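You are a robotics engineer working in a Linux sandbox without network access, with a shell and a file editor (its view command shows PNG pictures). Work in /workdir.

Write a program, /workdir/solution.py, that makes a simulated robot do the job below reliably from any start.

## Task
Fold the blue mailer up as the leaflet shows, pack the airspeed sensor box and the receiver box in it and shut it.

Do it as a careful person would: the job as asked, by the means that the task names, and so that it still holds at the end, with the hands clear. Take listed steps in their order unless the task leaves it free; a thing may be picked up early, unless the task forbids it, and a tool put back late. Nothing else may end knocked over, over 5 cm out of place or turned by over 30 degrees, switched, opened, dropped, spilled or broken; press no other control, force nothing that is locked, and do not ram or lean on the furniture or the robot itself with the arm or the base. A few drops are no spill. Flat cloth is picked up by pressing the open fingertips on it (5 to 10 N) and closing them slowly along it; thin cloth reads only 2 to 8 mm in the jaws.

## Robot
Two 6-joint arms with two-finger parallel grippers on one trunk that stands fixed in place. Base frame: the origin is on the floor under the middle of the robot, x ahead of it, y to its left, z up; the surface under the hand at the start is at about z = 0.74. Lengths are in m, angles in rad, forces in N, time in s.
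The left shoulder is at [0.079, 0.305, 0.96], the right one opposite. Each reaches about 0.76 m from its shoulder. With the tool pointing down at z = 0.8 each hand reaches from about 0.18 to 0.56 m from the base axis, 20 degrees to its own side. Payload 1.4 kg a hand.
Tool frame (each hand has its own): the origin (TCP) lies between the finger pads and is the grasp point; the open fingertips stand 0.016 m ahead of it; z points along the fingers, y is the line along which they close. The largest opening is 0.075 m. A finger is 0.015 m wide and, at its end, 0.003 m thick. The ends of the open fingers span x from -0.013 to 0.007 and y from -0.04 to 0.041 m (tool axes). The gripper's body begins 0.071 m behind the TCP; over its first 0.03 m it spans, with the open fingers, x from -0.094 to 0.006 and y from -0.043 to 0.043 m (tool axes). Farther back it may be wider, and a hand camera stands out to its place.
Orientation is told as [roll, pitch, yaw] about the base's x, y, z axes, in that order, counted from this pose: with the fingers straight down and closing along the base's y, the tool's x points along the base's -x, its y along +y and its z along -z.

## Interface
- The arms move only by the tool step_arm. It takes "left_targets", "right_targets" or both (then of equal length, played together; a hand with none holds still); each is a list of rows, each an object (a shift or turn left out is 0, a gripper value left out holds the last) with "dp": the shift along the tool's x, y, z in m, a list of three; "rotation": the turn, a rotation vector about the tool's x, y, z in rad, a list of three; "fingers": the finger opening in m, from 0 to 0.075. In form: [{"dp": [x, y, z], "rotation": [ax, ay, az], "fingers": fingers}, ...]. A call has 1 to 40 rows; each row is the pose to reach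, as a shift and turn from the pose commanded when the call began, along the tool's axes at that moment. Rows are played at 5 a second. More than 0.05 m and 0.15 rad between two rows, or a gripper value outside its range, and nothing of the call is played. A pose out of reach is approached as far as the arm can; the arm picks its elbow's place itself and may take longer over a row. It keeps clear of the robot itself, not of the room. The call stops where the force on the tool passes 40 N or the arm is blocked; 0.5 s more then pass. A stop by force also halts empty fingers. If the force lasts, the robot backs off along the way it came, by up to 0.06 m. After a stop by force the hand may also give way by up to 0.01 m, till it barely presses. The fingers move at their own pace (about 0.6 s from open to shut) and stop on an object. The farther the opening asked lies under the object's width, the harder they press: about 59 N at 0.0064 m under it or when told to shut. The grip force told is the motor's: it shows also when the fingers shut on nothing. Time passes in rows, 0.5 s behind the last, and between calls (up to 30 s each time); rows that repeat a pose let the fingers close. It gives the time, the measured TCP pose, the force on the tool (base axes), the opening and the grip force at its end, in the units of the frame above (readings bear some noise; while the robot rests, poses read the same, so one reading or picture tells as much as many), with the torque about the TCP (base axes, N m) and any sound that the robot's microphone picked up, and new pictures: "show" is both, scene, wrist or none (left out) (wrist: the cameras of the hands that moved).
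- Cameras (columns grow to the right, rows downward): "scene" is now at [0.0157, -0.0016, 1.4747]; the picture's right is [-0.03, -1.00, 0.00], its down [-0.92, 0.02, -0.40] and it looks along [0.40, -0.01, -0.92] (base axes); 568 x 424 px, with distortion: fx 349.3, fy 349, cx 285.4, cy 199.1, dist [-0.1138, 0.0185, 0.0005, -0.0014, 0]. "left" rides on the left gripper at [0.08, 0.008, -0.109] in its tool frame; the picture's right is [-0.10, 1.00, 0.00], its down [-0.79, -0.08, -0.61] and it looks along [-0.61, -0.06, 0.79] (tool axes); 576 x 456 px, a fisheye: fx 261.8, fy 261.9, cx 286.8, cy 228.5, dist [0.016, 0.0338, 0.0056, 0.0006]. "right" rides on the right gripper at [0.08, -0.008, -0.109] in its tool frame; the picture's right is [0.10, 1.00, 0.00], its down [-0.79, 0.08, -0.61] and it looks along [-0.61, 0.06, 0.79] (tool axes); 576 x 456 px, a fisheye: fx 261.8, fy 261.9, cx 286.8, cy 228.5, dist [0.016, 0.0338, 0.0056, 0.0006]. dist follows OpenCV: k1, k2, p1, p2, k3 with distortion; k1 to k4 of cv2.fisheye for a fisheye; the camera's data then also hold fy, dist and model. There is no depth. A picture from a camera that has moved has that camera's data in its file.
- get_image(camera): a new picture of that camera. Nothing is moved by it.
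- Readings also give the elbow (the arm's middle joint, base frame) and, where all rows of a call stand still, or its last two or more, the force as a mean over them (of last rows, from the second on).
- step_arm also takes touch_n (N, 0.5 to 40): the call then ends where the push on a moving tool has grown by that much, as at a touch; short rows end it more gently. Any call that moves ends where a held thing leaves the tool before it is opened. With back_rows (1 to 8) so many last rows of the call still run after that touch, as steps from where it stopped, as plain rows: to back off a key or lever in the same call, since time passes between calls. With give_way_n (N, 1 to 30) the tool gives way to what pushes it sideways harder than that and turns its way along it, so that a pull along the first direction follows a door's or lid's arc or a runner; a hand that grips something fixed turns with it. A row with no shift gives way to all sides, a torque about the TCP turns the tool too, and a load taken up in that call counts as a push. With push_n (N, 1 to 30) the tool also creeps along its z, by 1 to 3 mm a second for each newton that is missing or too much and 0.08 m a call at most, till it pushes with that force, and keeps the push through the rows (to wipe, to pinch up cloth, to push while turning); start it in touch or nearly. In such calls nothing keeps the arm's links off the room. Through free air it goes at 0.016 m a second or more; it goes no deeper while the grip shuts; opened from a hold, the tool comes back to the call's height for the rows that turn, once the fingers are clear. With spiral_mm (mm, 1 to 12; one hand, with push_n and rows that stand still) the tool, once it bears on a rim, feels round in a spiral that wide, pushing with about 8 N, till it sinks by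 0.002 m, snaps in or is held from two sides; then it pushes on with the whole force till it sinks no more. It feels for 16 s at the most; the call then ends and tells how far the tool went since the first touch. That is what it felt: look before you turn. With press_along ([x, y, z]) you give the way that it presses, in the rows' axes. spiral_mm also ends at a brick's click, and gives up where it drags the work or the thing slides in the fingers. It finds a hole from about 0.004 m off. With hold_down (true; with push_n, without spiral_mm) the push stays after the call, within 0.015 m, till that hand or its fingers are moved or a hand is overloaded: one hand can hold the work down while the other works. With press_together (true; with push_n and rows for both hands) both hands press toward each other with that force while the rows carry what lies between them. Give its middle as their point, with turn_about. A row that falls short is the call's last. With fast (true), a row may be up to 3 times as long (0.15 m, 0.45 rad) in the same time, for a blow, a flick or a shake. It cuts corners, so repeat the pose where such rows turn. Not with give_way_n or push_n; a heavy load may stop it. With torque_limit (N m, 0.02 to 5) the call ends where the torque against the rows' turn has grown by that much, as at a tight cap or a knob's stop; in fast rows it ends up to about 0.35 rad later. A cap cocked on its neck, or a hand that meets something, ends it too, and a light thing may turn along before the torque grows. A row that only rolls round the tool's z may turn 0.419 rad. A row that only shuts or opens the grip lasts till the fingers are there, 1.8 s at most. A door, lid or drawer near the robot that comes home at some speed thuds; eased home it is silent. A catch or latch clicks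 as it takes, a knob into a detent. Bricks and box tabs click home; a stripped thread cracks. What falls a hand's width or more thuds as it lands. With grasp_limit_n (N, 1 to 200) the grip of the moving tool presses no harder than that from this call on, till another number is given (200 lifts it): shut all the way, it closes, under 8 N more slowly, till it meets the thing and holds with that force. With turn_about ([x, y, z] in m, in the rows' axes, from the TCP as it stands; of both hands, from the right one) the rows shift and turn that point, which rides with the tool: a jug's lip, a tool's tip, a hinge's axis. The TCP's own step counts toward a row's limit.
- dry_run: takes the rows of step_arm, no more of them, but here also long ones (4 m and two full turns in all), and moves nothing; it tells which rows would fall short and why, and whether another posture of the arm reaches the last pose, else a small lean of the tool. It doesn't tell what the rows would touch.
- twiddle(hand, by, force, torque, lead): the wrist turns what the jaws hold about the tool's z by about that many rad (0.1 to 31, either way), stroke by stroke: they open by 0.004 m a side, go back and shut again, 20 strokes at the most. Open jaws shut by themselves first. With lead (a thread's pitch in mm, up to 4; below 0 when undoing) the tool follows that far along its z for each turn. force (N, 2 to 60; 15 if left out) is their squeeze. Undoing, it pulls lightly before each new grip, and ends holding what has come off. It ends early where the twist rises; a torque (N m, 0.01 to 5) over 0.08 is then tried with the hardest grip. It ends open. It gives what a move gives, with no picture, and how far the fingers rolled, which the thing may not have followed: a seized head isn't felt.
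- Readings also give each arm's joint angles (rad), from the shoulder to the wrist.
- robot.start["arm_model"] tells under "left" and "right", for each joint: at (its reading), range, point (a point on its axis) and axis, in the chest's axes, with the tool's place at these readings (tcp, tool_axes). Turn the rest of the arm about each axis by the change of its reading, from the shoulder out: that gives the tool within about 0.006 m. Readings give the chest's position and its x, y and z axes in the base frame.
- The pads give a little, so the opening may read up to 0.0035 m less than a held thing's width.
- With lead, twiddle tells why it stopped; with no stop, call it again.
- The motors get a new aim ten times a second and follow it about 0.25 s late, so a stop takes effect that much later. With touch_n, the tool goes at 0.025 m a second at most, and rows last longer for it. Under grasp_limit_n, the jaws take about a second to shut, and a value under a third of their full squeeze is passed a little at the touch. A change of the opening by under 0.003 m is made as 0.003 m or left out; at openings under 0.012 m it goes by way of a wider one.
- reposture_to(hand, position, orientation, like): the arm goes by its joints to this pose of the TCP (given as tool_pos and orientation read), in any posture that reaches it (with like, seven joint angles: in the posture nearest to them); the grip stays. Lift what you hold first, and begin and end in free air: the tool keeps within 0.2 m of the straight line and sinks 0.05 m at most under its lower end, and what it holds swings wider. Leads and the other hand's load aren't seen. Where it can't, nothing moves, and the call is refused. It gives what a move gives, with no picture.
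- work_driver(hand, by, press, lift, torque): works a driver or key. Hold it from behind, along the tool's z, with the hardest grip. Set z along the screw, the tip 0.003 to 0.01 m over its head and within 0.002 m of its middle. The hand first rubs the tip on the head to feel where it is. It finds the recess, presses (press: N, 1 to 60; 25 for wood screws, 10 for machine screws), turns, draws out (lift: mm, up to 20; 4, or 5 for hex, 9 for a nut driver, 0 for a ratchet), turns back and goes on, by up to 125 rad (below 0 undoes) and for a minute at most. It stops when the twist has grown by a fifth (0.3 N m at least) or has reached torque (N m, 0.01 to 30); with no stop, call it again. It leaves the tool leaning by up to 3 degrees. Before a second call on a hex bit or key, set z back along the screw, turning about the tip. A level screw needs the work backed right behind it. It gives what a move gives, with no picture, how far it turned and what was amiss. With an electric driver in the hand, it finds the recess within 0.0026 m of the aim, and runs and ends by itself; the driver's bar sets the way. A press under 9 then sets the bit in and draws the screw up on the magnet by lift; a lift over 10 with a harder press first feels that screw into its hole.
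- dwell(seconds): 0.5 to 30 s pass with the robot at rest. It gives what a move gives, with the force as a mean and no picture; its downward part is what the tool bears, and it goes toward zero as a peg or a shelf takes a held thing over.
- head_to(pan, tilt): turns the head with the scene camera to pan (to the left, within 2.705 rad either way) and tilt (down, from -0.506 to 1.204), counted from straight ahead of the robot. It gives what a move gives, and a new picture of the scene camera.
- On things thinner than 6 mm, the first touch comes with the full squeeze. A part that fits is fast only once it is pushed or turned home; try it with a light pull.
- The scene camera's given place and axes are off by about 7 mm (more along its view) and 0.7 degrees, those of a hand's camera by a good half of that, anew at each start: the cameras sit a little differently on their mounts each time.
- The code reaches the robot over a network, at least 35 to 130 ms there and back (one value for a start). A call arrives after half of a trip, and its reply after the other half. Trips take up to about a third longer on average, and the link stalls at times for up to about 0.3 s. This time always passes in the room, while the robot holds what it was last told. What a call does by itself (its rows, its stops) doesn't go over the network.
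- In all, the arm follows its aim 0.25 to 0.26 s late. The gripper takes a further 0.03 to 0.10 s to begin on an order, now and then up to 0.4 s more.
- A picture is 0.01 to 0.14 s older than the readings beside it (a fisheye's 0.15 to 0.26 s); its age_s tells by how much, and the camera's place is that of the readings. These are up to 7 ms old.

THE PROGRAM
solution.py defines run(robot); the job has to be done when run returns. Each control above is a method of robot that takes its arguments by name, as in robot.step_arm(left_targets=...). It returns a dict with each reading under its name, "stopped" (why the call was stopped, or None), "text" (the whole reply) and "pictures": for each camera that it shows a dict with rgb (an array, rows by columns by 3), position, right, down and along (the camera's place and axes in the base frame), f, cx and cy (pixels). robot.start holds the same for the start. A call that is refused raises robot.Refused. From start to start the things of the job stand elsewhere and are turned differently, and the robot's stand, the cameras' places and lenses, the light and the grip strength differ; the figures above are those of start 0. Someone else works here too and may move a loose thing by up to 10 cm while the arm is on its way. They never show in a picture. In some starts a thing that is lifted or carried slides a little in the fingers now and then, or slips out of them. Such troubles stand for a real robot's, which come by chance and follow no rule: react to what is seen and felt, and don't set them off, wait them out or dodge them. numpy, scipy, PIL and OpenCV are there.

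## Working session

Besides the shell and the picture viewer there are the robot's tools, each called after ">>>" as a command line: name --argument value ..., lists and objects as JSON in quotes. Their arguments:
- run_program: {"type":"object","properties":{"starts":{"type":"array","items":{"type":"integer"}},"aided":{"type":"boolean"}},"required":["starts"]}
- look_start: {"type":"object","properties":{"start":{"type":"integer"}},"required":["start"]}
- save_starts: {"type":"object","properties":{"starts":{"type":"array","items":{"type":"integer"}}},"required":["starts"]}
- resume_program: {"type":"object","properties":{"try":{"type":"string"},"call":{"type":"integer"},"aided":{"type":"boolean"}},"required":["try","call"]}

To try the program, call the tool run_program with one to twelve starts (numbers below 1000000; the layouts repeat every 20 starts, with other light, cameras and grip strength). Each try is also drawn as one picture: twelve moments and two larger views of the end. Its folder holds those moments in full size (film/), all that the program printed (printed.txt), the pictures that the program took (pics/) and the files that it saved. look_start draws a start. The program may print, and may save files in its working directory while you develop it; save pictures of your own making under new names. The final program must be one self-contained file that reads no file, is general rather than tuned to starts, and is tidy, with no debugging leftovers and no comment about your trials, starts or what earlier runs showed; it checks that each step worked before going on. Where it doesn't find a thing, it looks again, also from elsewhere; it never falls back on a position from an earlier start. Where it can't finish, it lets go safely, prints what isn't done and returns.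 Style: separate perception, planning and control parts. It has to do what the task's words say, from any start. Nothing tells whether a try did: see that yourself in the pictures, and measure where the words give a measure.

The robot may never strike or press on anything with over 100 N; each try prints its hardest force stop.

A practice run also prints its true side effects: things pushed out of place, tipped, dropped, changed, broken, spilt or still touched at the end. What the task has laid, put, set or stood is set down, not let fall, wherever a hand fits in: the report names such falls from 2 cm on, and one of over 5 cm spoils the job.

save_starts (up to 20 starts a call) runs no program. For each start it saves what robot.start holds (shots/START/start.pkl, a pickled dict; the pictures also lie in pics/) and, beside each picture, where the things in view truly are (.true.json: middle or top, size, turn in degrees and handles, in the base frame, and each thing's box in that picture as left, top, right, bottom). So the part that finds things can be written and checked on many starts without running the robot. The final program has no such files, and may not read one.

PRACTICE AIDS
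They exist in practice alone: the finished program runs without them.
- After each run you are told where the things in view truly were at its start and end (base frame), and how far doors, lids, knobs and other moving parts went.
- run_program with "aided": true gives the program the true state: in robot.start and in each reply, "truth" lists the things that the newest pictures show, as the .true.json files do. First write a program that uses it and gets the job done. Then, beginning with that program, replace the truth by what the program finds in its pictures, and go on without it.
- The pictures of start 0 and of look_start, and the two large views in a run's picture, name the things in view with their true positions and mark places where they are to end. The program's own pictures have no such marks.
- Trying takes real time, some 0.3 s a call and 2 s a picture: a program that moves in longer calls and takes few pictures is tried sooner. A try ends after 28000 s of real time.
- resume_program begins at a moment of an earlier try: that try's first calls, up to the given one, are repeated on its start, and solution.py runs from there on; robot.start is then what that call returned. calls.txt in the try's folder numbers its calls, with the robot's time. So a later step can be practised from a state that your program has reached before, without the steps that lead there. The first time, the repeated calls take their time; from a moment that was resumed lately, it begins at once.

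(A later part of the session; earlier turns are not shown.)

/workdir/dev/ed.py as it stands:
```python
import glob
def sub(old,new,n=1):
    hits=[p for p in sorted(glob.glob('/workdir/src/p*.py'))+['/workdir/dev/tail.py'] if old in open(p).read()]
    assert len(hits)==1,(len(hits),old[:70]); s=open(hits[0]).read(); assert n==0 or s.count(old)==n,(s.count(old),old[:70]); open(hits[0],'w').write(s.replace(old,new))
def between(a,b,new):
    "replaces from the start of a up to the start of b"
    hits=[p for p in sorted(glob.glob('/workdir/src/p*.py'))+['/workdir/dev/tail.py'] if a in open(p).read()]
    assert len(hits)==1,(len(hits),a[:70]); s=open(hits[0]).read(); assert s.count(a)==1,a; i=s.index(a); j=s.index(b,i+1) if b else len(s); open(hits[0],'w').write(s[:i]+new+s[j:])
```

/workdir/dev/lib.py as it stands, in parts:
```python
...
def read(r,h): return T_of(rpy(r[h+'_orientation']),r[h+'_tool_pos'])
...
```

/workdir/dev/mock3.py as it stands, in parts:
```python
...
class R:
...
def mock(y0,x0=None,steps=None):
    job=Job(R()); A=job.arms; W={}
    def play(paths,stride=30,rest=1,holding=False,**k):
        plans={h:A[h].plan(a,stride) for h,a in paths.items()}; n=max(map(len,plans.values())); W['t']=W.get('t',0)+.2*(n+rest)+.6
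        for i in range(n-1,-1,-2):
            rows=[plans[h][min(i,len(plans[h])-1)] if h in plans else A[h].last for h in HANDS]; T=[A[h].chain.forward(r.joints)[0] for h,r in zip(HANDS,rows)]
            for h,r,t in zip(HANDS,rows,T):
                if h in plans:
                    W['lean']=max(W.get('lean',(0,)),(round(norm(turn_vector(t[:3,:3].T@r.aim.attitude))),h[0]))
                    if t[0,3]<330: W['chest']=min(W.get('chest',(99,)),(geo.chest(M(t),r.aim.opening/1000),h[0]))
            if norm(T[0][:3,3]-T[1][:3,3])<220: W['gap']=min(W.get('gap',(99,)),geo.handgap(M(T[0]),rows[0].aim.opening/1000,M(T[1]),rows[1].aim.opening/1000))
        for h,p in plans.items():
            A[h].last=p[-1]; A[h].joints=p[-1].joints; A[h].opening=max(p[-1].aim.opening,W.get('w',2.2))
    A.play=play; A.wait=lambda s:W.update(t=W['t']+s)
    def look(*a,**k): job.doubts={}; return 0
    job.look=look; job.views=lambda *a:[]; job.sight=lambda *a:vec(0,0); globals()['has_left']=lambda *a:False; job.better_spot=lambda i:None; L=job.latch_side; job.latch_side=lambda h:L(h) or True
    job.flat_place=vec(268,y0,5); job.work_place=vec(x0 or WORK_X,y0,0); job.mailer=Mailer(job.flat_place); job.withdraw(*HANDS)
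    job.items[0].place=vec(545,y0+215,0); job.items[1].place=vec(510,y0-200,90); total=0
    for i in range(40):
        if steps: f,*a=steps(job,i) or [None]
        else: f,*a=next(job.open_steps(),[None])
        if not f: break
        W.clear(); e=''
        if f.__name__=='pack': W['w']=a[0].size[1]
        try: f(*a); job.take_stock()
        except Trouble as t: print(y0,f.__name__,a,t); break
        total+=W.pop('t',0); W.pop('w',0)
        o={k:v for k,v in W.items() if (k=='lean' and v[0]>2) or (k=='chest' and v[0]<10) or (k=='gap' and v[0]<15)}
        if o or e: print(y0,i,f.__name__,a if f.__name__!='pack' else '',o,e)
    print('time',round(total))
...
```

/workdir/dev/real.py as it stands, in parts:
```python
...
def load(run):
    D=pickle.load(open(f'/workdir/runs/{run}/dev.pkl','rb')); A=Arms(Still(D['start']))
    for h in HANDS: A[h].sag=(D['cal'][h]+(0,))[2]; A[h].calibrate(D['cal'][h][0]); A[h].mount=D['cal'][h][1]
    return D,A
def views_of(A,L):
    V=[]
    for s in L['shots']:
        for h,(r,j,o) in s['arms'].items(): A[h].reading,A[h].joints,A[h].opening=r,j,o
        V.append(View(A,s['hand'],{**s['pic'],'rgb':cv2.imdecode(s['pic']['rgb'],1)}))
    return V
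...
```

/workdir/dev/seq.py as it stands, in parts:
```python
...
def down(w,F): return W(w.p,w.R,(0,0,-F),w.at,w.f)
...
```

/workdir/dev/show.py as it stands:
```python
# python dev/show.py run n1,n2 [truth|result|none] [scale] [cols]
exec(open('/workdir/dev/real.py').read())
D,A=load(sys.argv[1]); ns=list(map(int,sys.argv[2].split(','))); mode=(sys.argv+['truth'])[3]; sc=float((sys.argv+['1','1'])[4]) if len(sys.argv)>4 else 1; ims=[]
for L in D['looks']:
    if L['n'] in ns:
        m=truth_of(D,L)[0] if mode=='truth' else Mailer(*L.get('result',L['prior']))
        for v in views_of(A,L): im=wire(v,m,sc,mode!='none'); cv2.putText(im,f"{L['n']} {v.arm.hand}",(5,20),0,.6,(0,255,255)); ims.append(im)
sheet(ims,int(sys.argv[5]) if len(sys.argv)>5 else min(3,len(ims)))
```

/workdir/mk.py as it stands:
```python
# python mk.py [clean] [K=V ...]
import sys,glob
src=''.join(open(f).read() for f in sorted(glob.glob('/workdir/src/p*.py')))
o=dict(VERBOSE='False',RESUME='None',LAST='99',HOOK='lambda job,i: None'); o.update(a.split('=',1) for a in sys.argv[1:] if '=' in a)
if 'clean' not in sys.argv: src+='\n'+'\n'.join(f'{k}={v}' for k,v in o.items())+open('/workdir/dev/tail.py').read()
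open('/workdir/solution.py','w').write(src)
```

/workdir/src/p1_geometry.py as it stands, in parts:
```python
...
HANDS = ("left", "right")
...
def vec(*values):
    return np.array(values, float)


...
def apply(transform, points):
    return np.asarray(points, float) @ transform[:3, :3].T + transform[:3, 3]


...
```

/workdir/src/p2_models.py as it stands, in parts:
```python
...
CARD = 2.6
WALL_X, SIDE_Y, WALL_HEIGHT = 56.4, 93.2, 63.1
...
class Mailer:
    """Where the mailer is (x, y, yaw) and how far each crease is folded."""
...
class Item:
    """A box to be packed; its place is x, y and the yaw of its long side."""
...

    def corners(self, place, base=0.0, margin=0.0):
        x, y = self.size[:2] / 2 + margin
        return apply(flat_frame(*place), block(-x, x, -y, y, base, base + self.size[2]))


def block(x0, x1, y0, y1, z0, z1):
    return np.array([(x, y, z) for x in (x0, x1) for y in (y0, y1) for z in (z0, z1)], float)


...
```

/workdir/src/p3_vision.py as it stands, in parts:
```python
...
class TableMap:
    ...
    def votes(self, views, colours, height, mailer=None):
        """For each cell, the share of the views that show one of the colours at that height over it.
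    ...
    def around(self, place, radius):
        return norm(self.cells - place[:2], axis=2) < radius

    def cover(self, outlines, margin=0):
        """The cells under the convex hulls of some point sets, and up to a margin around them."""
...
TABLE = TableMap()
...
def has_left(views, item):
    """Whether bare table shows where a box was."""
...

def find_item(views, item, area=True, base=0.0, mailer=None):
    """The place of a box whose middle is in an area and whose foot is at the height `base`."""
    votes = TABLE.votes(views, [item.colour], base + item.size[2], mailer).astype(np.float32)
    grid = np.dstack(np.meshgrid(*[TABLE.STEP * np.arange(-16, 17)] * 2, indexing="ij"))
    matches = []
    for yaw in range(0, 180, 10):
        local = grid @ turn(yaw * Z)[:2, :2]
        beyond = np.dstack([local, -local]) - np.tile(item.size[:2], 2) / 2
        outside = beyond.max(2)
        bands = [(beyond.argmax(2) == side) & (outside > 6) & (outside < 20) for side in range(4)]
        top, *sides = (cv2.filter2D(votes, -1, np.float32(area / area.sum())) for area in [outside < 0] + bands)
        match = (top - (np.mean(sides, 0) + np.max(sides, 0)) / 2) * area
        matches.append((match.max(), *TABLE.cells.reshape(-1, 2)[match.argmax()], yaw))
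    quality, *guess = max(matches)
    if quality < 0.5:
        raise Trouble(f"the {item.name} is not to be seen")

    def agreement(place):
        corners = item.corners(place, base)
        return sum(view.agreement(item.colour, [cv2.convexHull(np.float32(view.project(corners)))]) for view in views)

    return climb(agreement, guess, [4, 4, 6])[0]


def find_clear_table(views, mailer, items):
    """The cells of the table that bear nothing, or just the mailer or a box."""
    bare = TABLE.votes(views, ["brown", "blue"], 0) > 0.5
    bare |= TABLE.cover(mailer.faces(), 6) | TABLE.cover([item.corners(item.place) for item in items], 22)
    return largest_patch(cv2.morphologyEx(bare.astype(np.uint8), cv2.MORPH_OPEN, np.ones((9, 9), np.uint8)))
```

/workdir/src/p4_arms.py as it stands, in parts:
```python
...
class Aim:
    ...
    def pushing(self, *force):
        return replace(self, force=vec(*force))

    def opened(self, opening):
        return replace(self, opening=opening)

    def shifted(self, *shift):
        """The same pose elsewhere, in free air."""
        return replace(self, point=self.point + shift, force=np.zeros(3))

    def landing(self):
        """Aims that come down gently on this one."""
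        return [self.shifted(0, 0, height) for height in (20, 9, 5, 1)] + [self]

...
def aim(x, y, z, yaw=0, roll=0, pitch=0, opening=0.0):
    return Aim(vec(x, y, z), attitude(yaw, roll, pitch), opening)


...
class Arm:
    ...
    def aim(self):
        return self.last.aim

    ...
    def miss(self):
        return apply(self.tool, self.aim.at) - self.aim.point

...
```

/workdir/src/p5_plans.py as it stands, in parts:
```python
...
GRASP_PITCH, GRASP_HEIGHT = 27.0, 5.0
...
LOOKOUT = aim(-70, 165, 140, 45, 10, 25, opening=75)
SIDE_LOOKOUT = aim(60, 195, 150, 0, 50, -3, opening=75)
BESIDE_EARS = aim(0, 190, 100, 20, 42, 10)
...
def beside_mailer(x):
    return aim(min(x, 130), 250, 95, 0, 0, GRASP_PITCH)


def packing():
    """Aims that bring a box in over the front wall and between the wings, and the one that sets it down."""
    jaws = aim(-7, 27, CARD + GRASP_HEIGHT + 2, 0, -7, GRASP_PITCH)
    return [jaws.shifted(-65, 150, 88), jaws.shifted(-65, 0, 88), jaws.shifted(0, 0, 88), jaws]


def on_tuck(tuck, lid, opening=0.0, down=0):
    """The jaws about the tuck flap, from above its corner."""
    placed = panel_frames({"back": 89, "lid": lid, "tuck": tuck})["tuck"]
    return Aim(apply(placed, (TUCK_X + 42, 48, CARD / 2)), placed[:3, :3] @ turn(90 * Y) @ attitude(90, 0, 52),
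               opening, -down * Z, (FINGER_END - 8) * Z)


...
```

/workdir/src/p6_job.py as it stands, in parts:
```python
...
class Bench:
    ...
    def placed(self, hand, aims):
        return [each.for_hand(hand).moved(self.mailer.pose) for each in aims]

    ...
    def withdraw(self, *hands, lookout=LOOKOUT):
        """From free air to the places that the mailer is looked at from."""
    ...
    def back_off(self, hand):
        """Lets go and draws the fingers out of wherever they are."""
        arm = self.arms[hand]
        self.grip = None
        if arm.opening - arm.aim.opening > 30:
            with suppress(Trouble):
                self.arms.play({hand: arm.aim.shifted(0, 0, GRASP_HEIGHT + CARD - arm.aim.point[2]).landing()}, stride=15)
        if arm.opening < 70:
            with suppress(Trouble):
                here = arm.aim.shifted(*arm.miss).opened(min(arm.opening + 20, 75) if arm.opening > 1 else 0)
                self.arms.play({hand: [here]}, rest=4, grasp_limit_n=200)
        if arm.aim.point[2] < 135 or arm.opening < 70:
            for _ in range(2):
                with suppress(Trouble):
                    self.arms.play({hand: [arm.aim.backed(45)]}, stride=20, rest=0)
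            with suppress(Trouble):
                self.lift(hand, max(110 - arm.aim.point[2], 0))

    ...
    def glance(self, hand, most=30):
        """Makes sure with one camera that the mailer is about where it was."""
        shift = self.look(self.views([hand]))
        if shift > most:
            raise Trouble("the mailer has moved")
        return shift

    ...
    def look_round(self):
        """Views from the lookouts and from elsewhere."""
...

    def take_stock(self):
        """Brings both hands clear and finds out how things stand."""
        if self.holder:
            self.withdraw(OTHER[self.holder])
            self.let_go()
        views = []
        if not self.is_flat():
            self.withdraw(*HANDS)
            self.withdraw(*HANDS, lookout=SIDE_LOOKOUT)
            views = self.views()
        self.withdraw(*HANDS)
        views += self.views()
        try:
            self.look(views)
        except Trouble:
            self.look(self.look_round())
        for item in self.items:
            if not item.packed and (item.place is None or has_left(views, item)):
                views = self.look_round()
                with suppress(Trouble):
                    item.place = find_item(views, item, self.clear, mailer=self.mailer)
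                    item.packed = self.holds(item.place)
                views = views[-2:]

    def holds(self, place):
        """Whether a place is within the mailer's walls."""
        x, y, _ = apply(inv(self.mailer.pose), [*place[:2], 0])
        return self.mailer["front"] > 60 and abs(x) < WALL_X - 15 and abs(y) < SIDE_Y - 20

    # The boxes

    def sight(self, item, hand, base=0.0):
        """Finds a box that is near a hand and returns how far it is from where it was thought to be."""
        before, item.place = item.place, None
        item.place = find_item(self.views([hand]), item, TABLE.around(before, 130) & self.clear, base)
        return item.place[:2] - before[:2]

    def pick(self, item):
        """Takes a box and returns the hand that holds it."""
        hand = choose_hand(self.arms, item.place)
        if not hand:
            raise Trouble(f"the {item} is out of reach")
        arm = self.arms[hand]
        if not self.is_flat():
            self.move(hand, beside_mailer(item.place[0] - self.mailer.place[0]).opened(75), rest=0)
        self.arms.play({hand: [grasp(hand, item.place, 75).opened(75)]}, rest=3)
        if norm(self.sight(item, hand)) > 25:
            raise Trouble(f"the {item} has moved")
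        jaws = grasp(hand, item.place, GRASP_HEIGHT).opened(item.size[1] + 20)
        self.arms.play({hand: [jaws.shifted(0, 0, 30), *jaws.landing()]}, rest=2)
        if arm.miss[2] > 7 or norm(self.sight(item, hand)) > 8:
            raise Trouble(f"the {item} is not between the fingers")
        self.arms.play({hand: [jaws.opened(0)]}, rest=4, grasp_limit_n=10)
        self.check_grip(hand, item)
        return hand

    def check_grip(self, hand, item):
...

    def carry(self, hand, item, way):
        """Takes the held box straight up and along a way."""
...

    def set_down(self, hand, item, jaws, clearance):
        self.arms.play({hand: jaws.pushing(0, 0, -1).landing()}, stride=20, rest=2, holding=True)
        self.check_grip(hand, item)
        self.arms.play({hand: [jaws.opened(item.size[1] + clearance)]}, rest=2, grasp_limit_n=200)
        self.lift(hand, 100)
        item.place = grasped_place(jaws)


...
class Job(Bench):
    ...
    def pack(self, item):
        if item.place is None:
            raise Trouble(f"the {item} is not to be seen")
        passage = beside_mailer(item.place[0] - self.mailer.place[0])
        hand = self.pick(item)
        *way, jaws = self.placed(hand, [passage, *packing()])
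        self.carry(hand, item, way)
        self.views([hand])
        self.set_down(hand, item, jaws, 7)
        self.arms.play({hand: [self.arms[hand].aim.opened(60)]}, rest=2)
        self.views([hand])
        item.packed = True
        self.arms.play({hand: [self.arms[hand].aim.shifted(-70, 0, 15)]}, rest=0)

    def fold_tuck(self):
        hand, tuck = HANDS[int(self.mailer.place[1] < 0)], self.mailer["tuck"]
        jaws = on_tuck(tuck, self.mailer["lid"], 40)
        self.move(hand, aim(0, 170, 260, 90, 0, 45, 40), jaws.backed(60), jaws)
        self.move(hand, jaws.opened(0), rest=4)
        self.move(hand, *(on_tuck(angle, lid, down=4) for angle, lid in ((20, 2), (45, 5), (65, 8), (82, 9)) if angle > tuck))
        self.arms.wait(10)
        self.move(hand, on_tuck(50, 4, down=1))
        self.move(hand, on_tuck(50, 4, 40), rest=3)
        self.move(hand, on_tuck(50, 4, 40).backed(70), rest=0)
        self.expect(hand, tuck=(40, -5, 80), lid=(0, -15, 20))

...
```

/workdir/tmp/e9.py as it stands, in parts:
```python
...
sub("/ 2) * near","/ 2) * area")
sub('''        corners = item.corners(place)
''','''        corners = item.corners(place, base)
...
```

```bash
cd /workdir; python tmp/lk.py "[(52,190,145,0,44,-3),(50,190,140,5,45,-3)]"; python - <<'E'
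import pickle,numpy as np
np.set_printoptions(precision=0,suppress=True,linewidth=200)
for r in ('089_start1','089_start4'):
  D=pickle.load(open(f'runs/{r}/dev.pkl','rb'))
  for L in D['looks']:
    if 'pack' in L['step']: print(L['n'],L['step'],[s['hand'] for s in L['shots']],{k[:3]:(np.array(v['centre'])*1000,v['yaw'],v['tilt']) for k,v in L['truth'].items() if k in('receiver box','airspeed sensor box')})
E
python dev/show.py 089_start1 315,320,332,337 none 1 2
```

```text
(52, 190, 145, 0, 44, -3) +++++++--- cam [-21.3 279.6 237.8] hand x 155.46988809008184 y 160.93556310581286 411.7383221774779 z 116.91248649112546 [-3.  46.7 69.7 69.  44.  -4.9]
(50, 190, 140, 5, 45, -3) +++++----- cam [-15.1 287.3 231.2] hand x 161.90122853482166 y 160.83213826256224 411.76513153477185 z 111.41967187606397 [ -2.6  51.1  63.7  75.3  43.6 -11.4]
309 pack white ['left'] {'air': (array([540., 195., 749.]), 0.0, 0), 'rec': (array([ 535., -221.,  749.]), 1.0, 0)}
311 pack white ['left'] {'air': (array([540., 195., 749.]), 0.0, 0), 'rec': (array([ 535., -221.,  749.]), 1.0, 0)}
314 pack white ['left'] {'air': (array([410.,   6., 840.]), 4.0, 7), 'rec': (array([ 535., -221.,  749.]), 1.0, 0)}
319 pack white ['left'] {'air': (array([409.,   7., 752.]), 4.0, 0), 'rec': (array([ 535., -221.,  749.]), 1.0, 0)}
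323 pack white ['left', 'right'] {'air': (array([409.,   7., 752.]), 4.0, 0), 'rec': (array([ 535., -221.,  749.]), 1.0, 0)}
326 pack yellow ['right'] {'air': (array([409.,   7., 752.]), 4.0, 0), 'rec': (array([ 535., -221.,  749.]), 1.0, 0)}
328 pack yellow ['right'] {'air': (array([409.,   7., 752.]), 4.0, 0), 'rec': (array([ 535., -221.,  749.]), 1.0, 0)}
331 pack yellow ['right'] {'air': (array([409.,   7., 752.]), 4.0, 0), 'rec': (array([418., -48., 838.]), 5.0, 7)}
336 pack yellow ['right'] {'air': (array([409.,   7., 752.]), 4.0, 0), 'rec': (array([418., -50., 752.]), 5.0, 0)}
340 pack yellow ['left', 'right'] {'air': (array([409.,   7., 752.]), 4.0, 0), 'rec': (array([418., -50., 752.]), 5.0, 0)}
345 pack white ['left'] {'air': (array([316., 368., 749.]), -88.0, 0), 'rec': (array([ 534., -161.,  749.]), 0.0, 0)}
347 pack white ['left'] {'air': (array([316., 368., 749.]), -88.0, 0), 'rec': (array([ 534., -161.,  749.]), 0.0, 0)}
351 pack white ['left'] {'air': (array([406.,  93., 839.]), 0.0, 7), 'rec': (array([ 534., -161.,  749.]), 0.0, 0)}
356 pack white ['left'] {'air': (array([406.,  95., 752.]), -1.0, 0), 'rec': (array([ 534., -161.,  749.]), 0.0, 0)}
360 pack white ['left', 'right'] {'air': (array([406.,  95., 752.]), -1.0, 0), 'rec': (array([ 534., -161.,  749.]), 0.0, 0)}
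363 pack yellow ['right'] {'air': (array([406.,  95., 752.]), -1.0, 0), 'rec': (array([ 534., -161.,  749.]), 0.0, 0)}
365 pack yellow ['right'] {'air': (array([406.,  95., 752.]), -1.0, 0), 'rec': (array([ 534., -161.,  749.]), 0.0, 0)}
368 pack yellow ['right'] {'air': (array([406.,  95., 752.]), -1.0, 0), 'rec': (array([409.,  40., 841.]), 1.0, 8)}
373 pack yellow ['right'] {'air': (array([406.,  96., 752.]), -1.0, 0), 'rec': (array([409.,  37., 752.]), 2.0, 0)}
377 pack yellow ['left', 'right'] {'air': (array([406.,  96., 752.]), -1.0, 0), 'rec': (array([409.,  37., 752.]), 2.0, 0)}Traceback (most recent call last):
  File "/workdir/dev/show.py", line 8, in <module>
    sheet(ims,int(sys.argv[5]) if len(sys.argv)>5 else min(3,len(ims)))
    ~~~~~^^^^^^^^^^^^^^^^^^^^^^^^^^^^^^^^^^^^^^^^^^^^^^^^^^^^^^^^^^^^^^
  File "<string>", line 45, in sheet
IndexError: list index out of range
```

```bash
cd /workdir; python dev/show.py 089_start1 314,319,331,336 none 1 2; python tmp/lk.py "[(45,190,165,0,44,-6),(40,185,170,0,42,-8)]" >tmp/o.txt; cat tmp/o.txt; cp tmp/a.png tmp/c.png; python dev/show.py 089_start1 314,319,331,336 none 1 2
```

```text
(45, 190, 165, 0, 44, -6) +++++----- cam [-21.5 282.2 260.4] hand x 152.65617240901256 y 160.64551541077324 410.5234324571975 z 136.61213331046682 [-2.7 47.9 63.7 77.8 44.3 -7.4]
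(40, 185, 170, 0, 42, -8) +++-+----- cam [-21.8 275.3 270.3] hand x 156.0541481676796 y 154.5292071294302 398.00834500730787 z 142.40736958705276 [-1.3 48.4 61.1 81.  46.2 -6.9]
```

View /workdir/tmp/a.png

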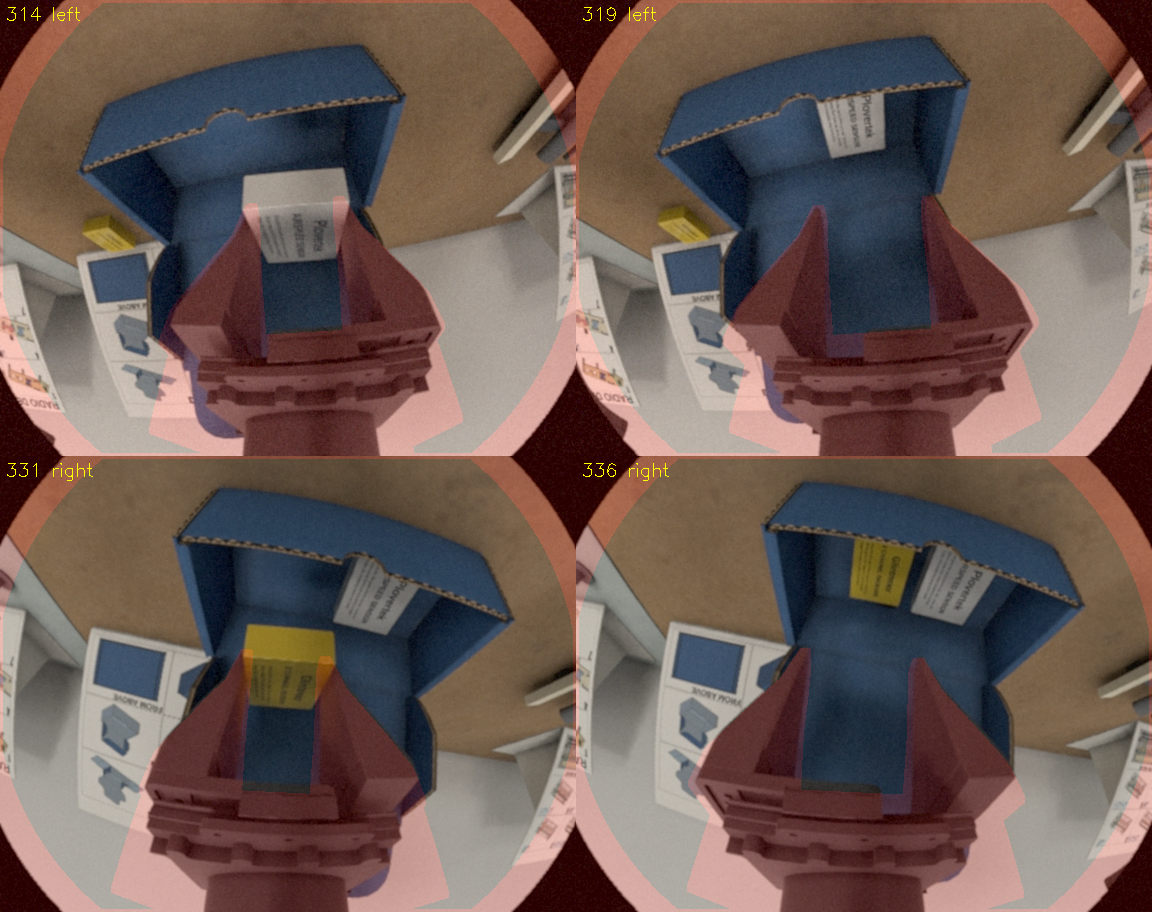

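```bash
cd /workdir; cat > tmp/e1.py <<'E'
import sys; sys.path.insert(0,'/workdir/dev')
from ed import *
sub("aim(60, 195, 150, 0, 50, -3, opening=75)","aim(52, 190, 142, 0, 45, -2, opening=75)")
sub("""def find_clear_table(""",'''def find_packed(views, item, mailer):
    """The place of what shows of a box in the mailer, or None."""
    inside = TABLE.cover([apply(mailer.pose, block(5 - WALL_X, WALL_X - 5, 12 - SIDE_Y, SIDE_Y - 12, 0, 0))])
    seen = inside & (TABLE.votes(views, [item.colour], CARD + item.size[2], mailer) > 0.5)
    if mailer["front"] < 60 or seen.sum() * TABLE.STEP ** 2 < 0.15 * item.size[0] * item.size[1]:
        return None
    return np.r_[TABLE.cells[seen].mean(0), mailer.place[2]]


def find_clear_table(''')
between("""        for item in self.items:
            if not item.packed and (item.place is None""","""    # The boxes""",'''        lost = [item for item in self.items if not item.packed and (item.place is None or has_left(views, item))]
        if lost:
            views = self.look_round()
        for item in lost:
            if not self.sight_packed(item, views):
                with suppress(Trouble):
                    item.place = find_item(views, item, self.clear, self.mailer)

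''')
sub("def find_item(views, item, area=True, base=0.0, mailer=None):","def find_item(views, item, area=True, mailer=None):")
sub('''"""The place of a box whose middle is in an area and whose foot is at the height `base`."""''','''"""The place of a box on the table whose middle is in an area."""''')
sub("TABLE.votes(views, [item.colour], base + item.size[2], mailer)","TABLE.votes(views, [item.colour], item.size[2], mailer)")
sub("corners = item.corners(place, base)","corners = item.corners(place)")
sub("def corners(self, place, base=0.0, margin=0.0):","def corners(self, place, margin=0.0):")
sub("block(-x, x, -y, y, base, base + self.size[2])","block(-x, x, -y, y, 0, self.size[2])")
sub("def sight(self, item, hand, base=0.0):","def sight(self, item, hand):")
sub("""TABLE.around(before, 130) & self.clear, base)
        return item.place[:2] - before[:2]
""",'''TABLE.around(before, 130) & self.clear)
        return norm(item.place[:2] - before[:2])

    def sight_packed(self, item, views):
        item.place = find_packed(views, item, self.mailer)
        item.packed = item.place is not None
        return item.packed
''')
sub("if norm(self.sight(item, hand)) > 25:","if self.sight(item, hand) > 25:")
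sub("or norm(self.sight(item, hand)) > 8:","or self.sight(item, hand) > 10:")
sub("""        self.arms.play({hand: jaws.pushing(0, 0, -1).landing()}, stride=20, rest=2, holding=True)
        self.check_grip(hand, item)
        self.arms.play({hand: [jaws.opened(item.size[1] + clearance)]}, rest=2, grasp_limit_n=200)
""","""        \"\"\"Lowers the held box till it rests, and lets go of it.\"\"\"
        arm, (*above, jaws) = self.arms[hand], jaws.pushing(0, 0, -1).landing()
        self.arms.play({hand: above[:2]}, stride=20, rest=3, holding=True)
        if arm.miss[2] < 5:
            self.arms.play({hand: [*above[2:], jaws]}, stride=20, rest=2, holding=True)
        self.check_grip(hand, item)
        self.arms.play({hand: [arm.aim.shifted(0, 0, arm.miss[2]).opened(item.size[1] + clearance)]}, rest=2, grasp_limit_n=200)
""")
between("def packing():","def on_tuck",'''def packing():
    """Aims that bring a box to the front wall, over it and between the wings, and the one that sets it down."""
    jaws = aim(-7, 27, CARD + GRASP_HEIGHT + 2, 0, -7, GRASP_PITCH)
    return jaws.shifted(-65, 150, 88), [jaws.shifted(-65, 0, 88), jaws.shifted(0, 0, 88)], jaws


''')
between("""        passage = beside_mailer(item.place[0]""","    def fold_tuck",'''        passage, (entry, over, jaws) = beside_mailer(item.place[0] - self.mailer.place[0]), packing()
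        side = hand = self.pick(item)
        for other in self.items:
            if other.packed:
                side = HANDS[int(apply(inv(self.mailer.pose), [*other.place[:2], 0])[1] > 0)]
        self.carry(hand, item, self.placed(hand, [passage, entry]))
        self.glance(hand, most=60)
        self.carry(hand, item, self.placed(side, over))
        self.set_down(hand, item, *self.placed(side, [jaws]), 7)
        self.sight_packed(item, self.views([hand]))
        self.arms.play({hand: [self.arms[hand].aim.shifted(-70, 0, 15)]}, rest=0)

''')
sub("""            self.withdraw(*HANDS, lookout=SIDE_LOOKOUT)
            views = self.views()
""","""            with suppress(Trouble):
                self.withdraw(*HANDS, lookout=SIDE_LOOKOUT)
                views = self.views()
""")
E
python tmp/e1.py; sed -i 's/job.sight=lambda \*a:vec(0,0)/job.sight=lambda *a:0; job.sight_packed=lambda i,v:vars(i).update(packed=True)/' dev/mock3.py; python mk.py; python dev/mock3.py -90 | tail -3; cat > tmp/q.py <<'E'
exec(open('/workdir/dev/real.py').read())
items=[Item("airspeed sensor box","white",vec(76,48,19)),Item("receiver box","yellow",vec(64,42,18))]
for r in ('089_start1','089_start4','089_start6'):
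  D,A=load(r)
  for L in D['looks']:
    if re.search('pack|wing r|tuck',L['step']) and ('result' in L or L['items'][0] is not None and L['items'][1] is not None):
        m=Mailer(*L.get('result',L['prior'])); V=views_of(A,L); o=[]
        for it in items:
            inside = TABLE.cover([apply(m.pose, block(5 - WALL_X, WALL_X - 5, 12 - SIDE_Y, SIDE_Y - 12, 0, 0))])
            o+=[round((inside&(TABLE.votes(V,[it.colour],CARD+it.size[2],m)>.5)).sum()*16/it.size[0]/it.size[1],2),find_packed(V,it,m)]
        print(r,L['n'],L['step'],len(V),*o)
E
python tmp/q.py | head -42
```

```text
-90.0 12 fold_tuck [] {'lean': (9, 'r')} 
time 870
089_start1 293 fold_wing right 1 0.0 None 0.0 None
089_start1 296 fold_wing right 1 0.02 None 0.0 None
089_start1 306 fold_wing right 2 0.08 None 0.0 None
089_start1 319 pack white 1 0.89 [422.2   5.7   4.8] 0.0 None
089_start1 323 pack white 2 1.01 [412.1   5.    4.8] 0.0 None
089_start1 336 pack yellow 1 0.91 [418.2   8.3   4.8] 1.02 [423.7 -49.4   4.8]
089_start1 340 pack yellow 2 1.0 [413.4   5.5   4.7] 1.25 [419.7 -52.8   4.7]
089_start1 350 fold_tuck 2 0.93 [418.7   8.2   5.3] 1.17 [425.7 -50.1   5.3]
089_start1 360 fold_tuck 2 0.94 [418.6  11.3   6.1] 1.18 [426.1 -46.4   6.1]
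089_start4 329 fold_wing right 1 0.0 None 0.0 None
089_start4 332 fold_wing right 1 0.03 None 0.0 None
089_start4 342 fold_wing right 2 0.14 None 0.0 None
089_start4 356 pack white 1 0.92 [415.5  91.9   2.5] 0.0 None
089_start4 360 pack white 2 1.14 [409.   96.7   2.4] 0.0 None
089_start4 373 pack yellow 1 0.99 [419.2  98.5   2.4] 0.98 [420.   40.    2.4]
089_start4 377 pack yellow 2 1.07 [411.   99.6   2.4] 1.2 [411.6  36.9   2.4]
089_start4 387 fold_tuck 2 1.09 [413.1  98.4   1.7] 1.23 [413.9  37.1   1.7]
089_start4 397 fold_tuck 2 1.05 [416.3  95.2   1.5] 1.23 [417.5  33.6   1.5]
089_start4 407 fold_tuck 2 1.09 [413.8  94.8   1.3] 1.18 [415.8  32.4   1.3]
089_start4 417 fold_tuck 2 1.08 [416.2  92.7   0.6] 1.11 [414.7  30.5   0.6]
089_start6 296 fold_wing right 1 0.0 None 0.0 None
089_start6 299 fold_wing right 1 0.0 None 0.0 None
089_start6 309 fold_wing right 2 0.11 None 0.0 None
089_start6 322 pack white 1 0.93 [419.8  26.2   3.6] 0.0 None
089_start6 326 pack white 2 1.0 [410.1  25.9   3.6] 0.0 None
089_start6 339 pack yellow 1 0.89 [416.2  34.3   3.6] 1.0 [418.6 -26.6   3.6]
089_start6 343 pack yellow 2 1.02 [411.6  28.2   3.5] 1.31 [417.2 -32.3   3.5]
089_start6 353 fold_tuck 2 1.0 [415.7  28.8   2.6] 1.23 [421.8 -31.7   2.6]
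089_start6 381 fold_tuck 2 0.36 [409.4  22.   -2.5] 0.26 [432.5 -28.6  -2.5]
089_start6 390 fold_tuck 2 0.3 [431.3  26.3   0.8] 0.22 [461.8 -22.7   0.8]
```

```bash
cd /workdir; sed -i 's/< 0.15 \* item.size\[0\] \* item.size\[1\]/< 0.35 * item.size[0] * item.size[1]/' src/p3_vision.py; python mk.py
```

```text
(no output)
```

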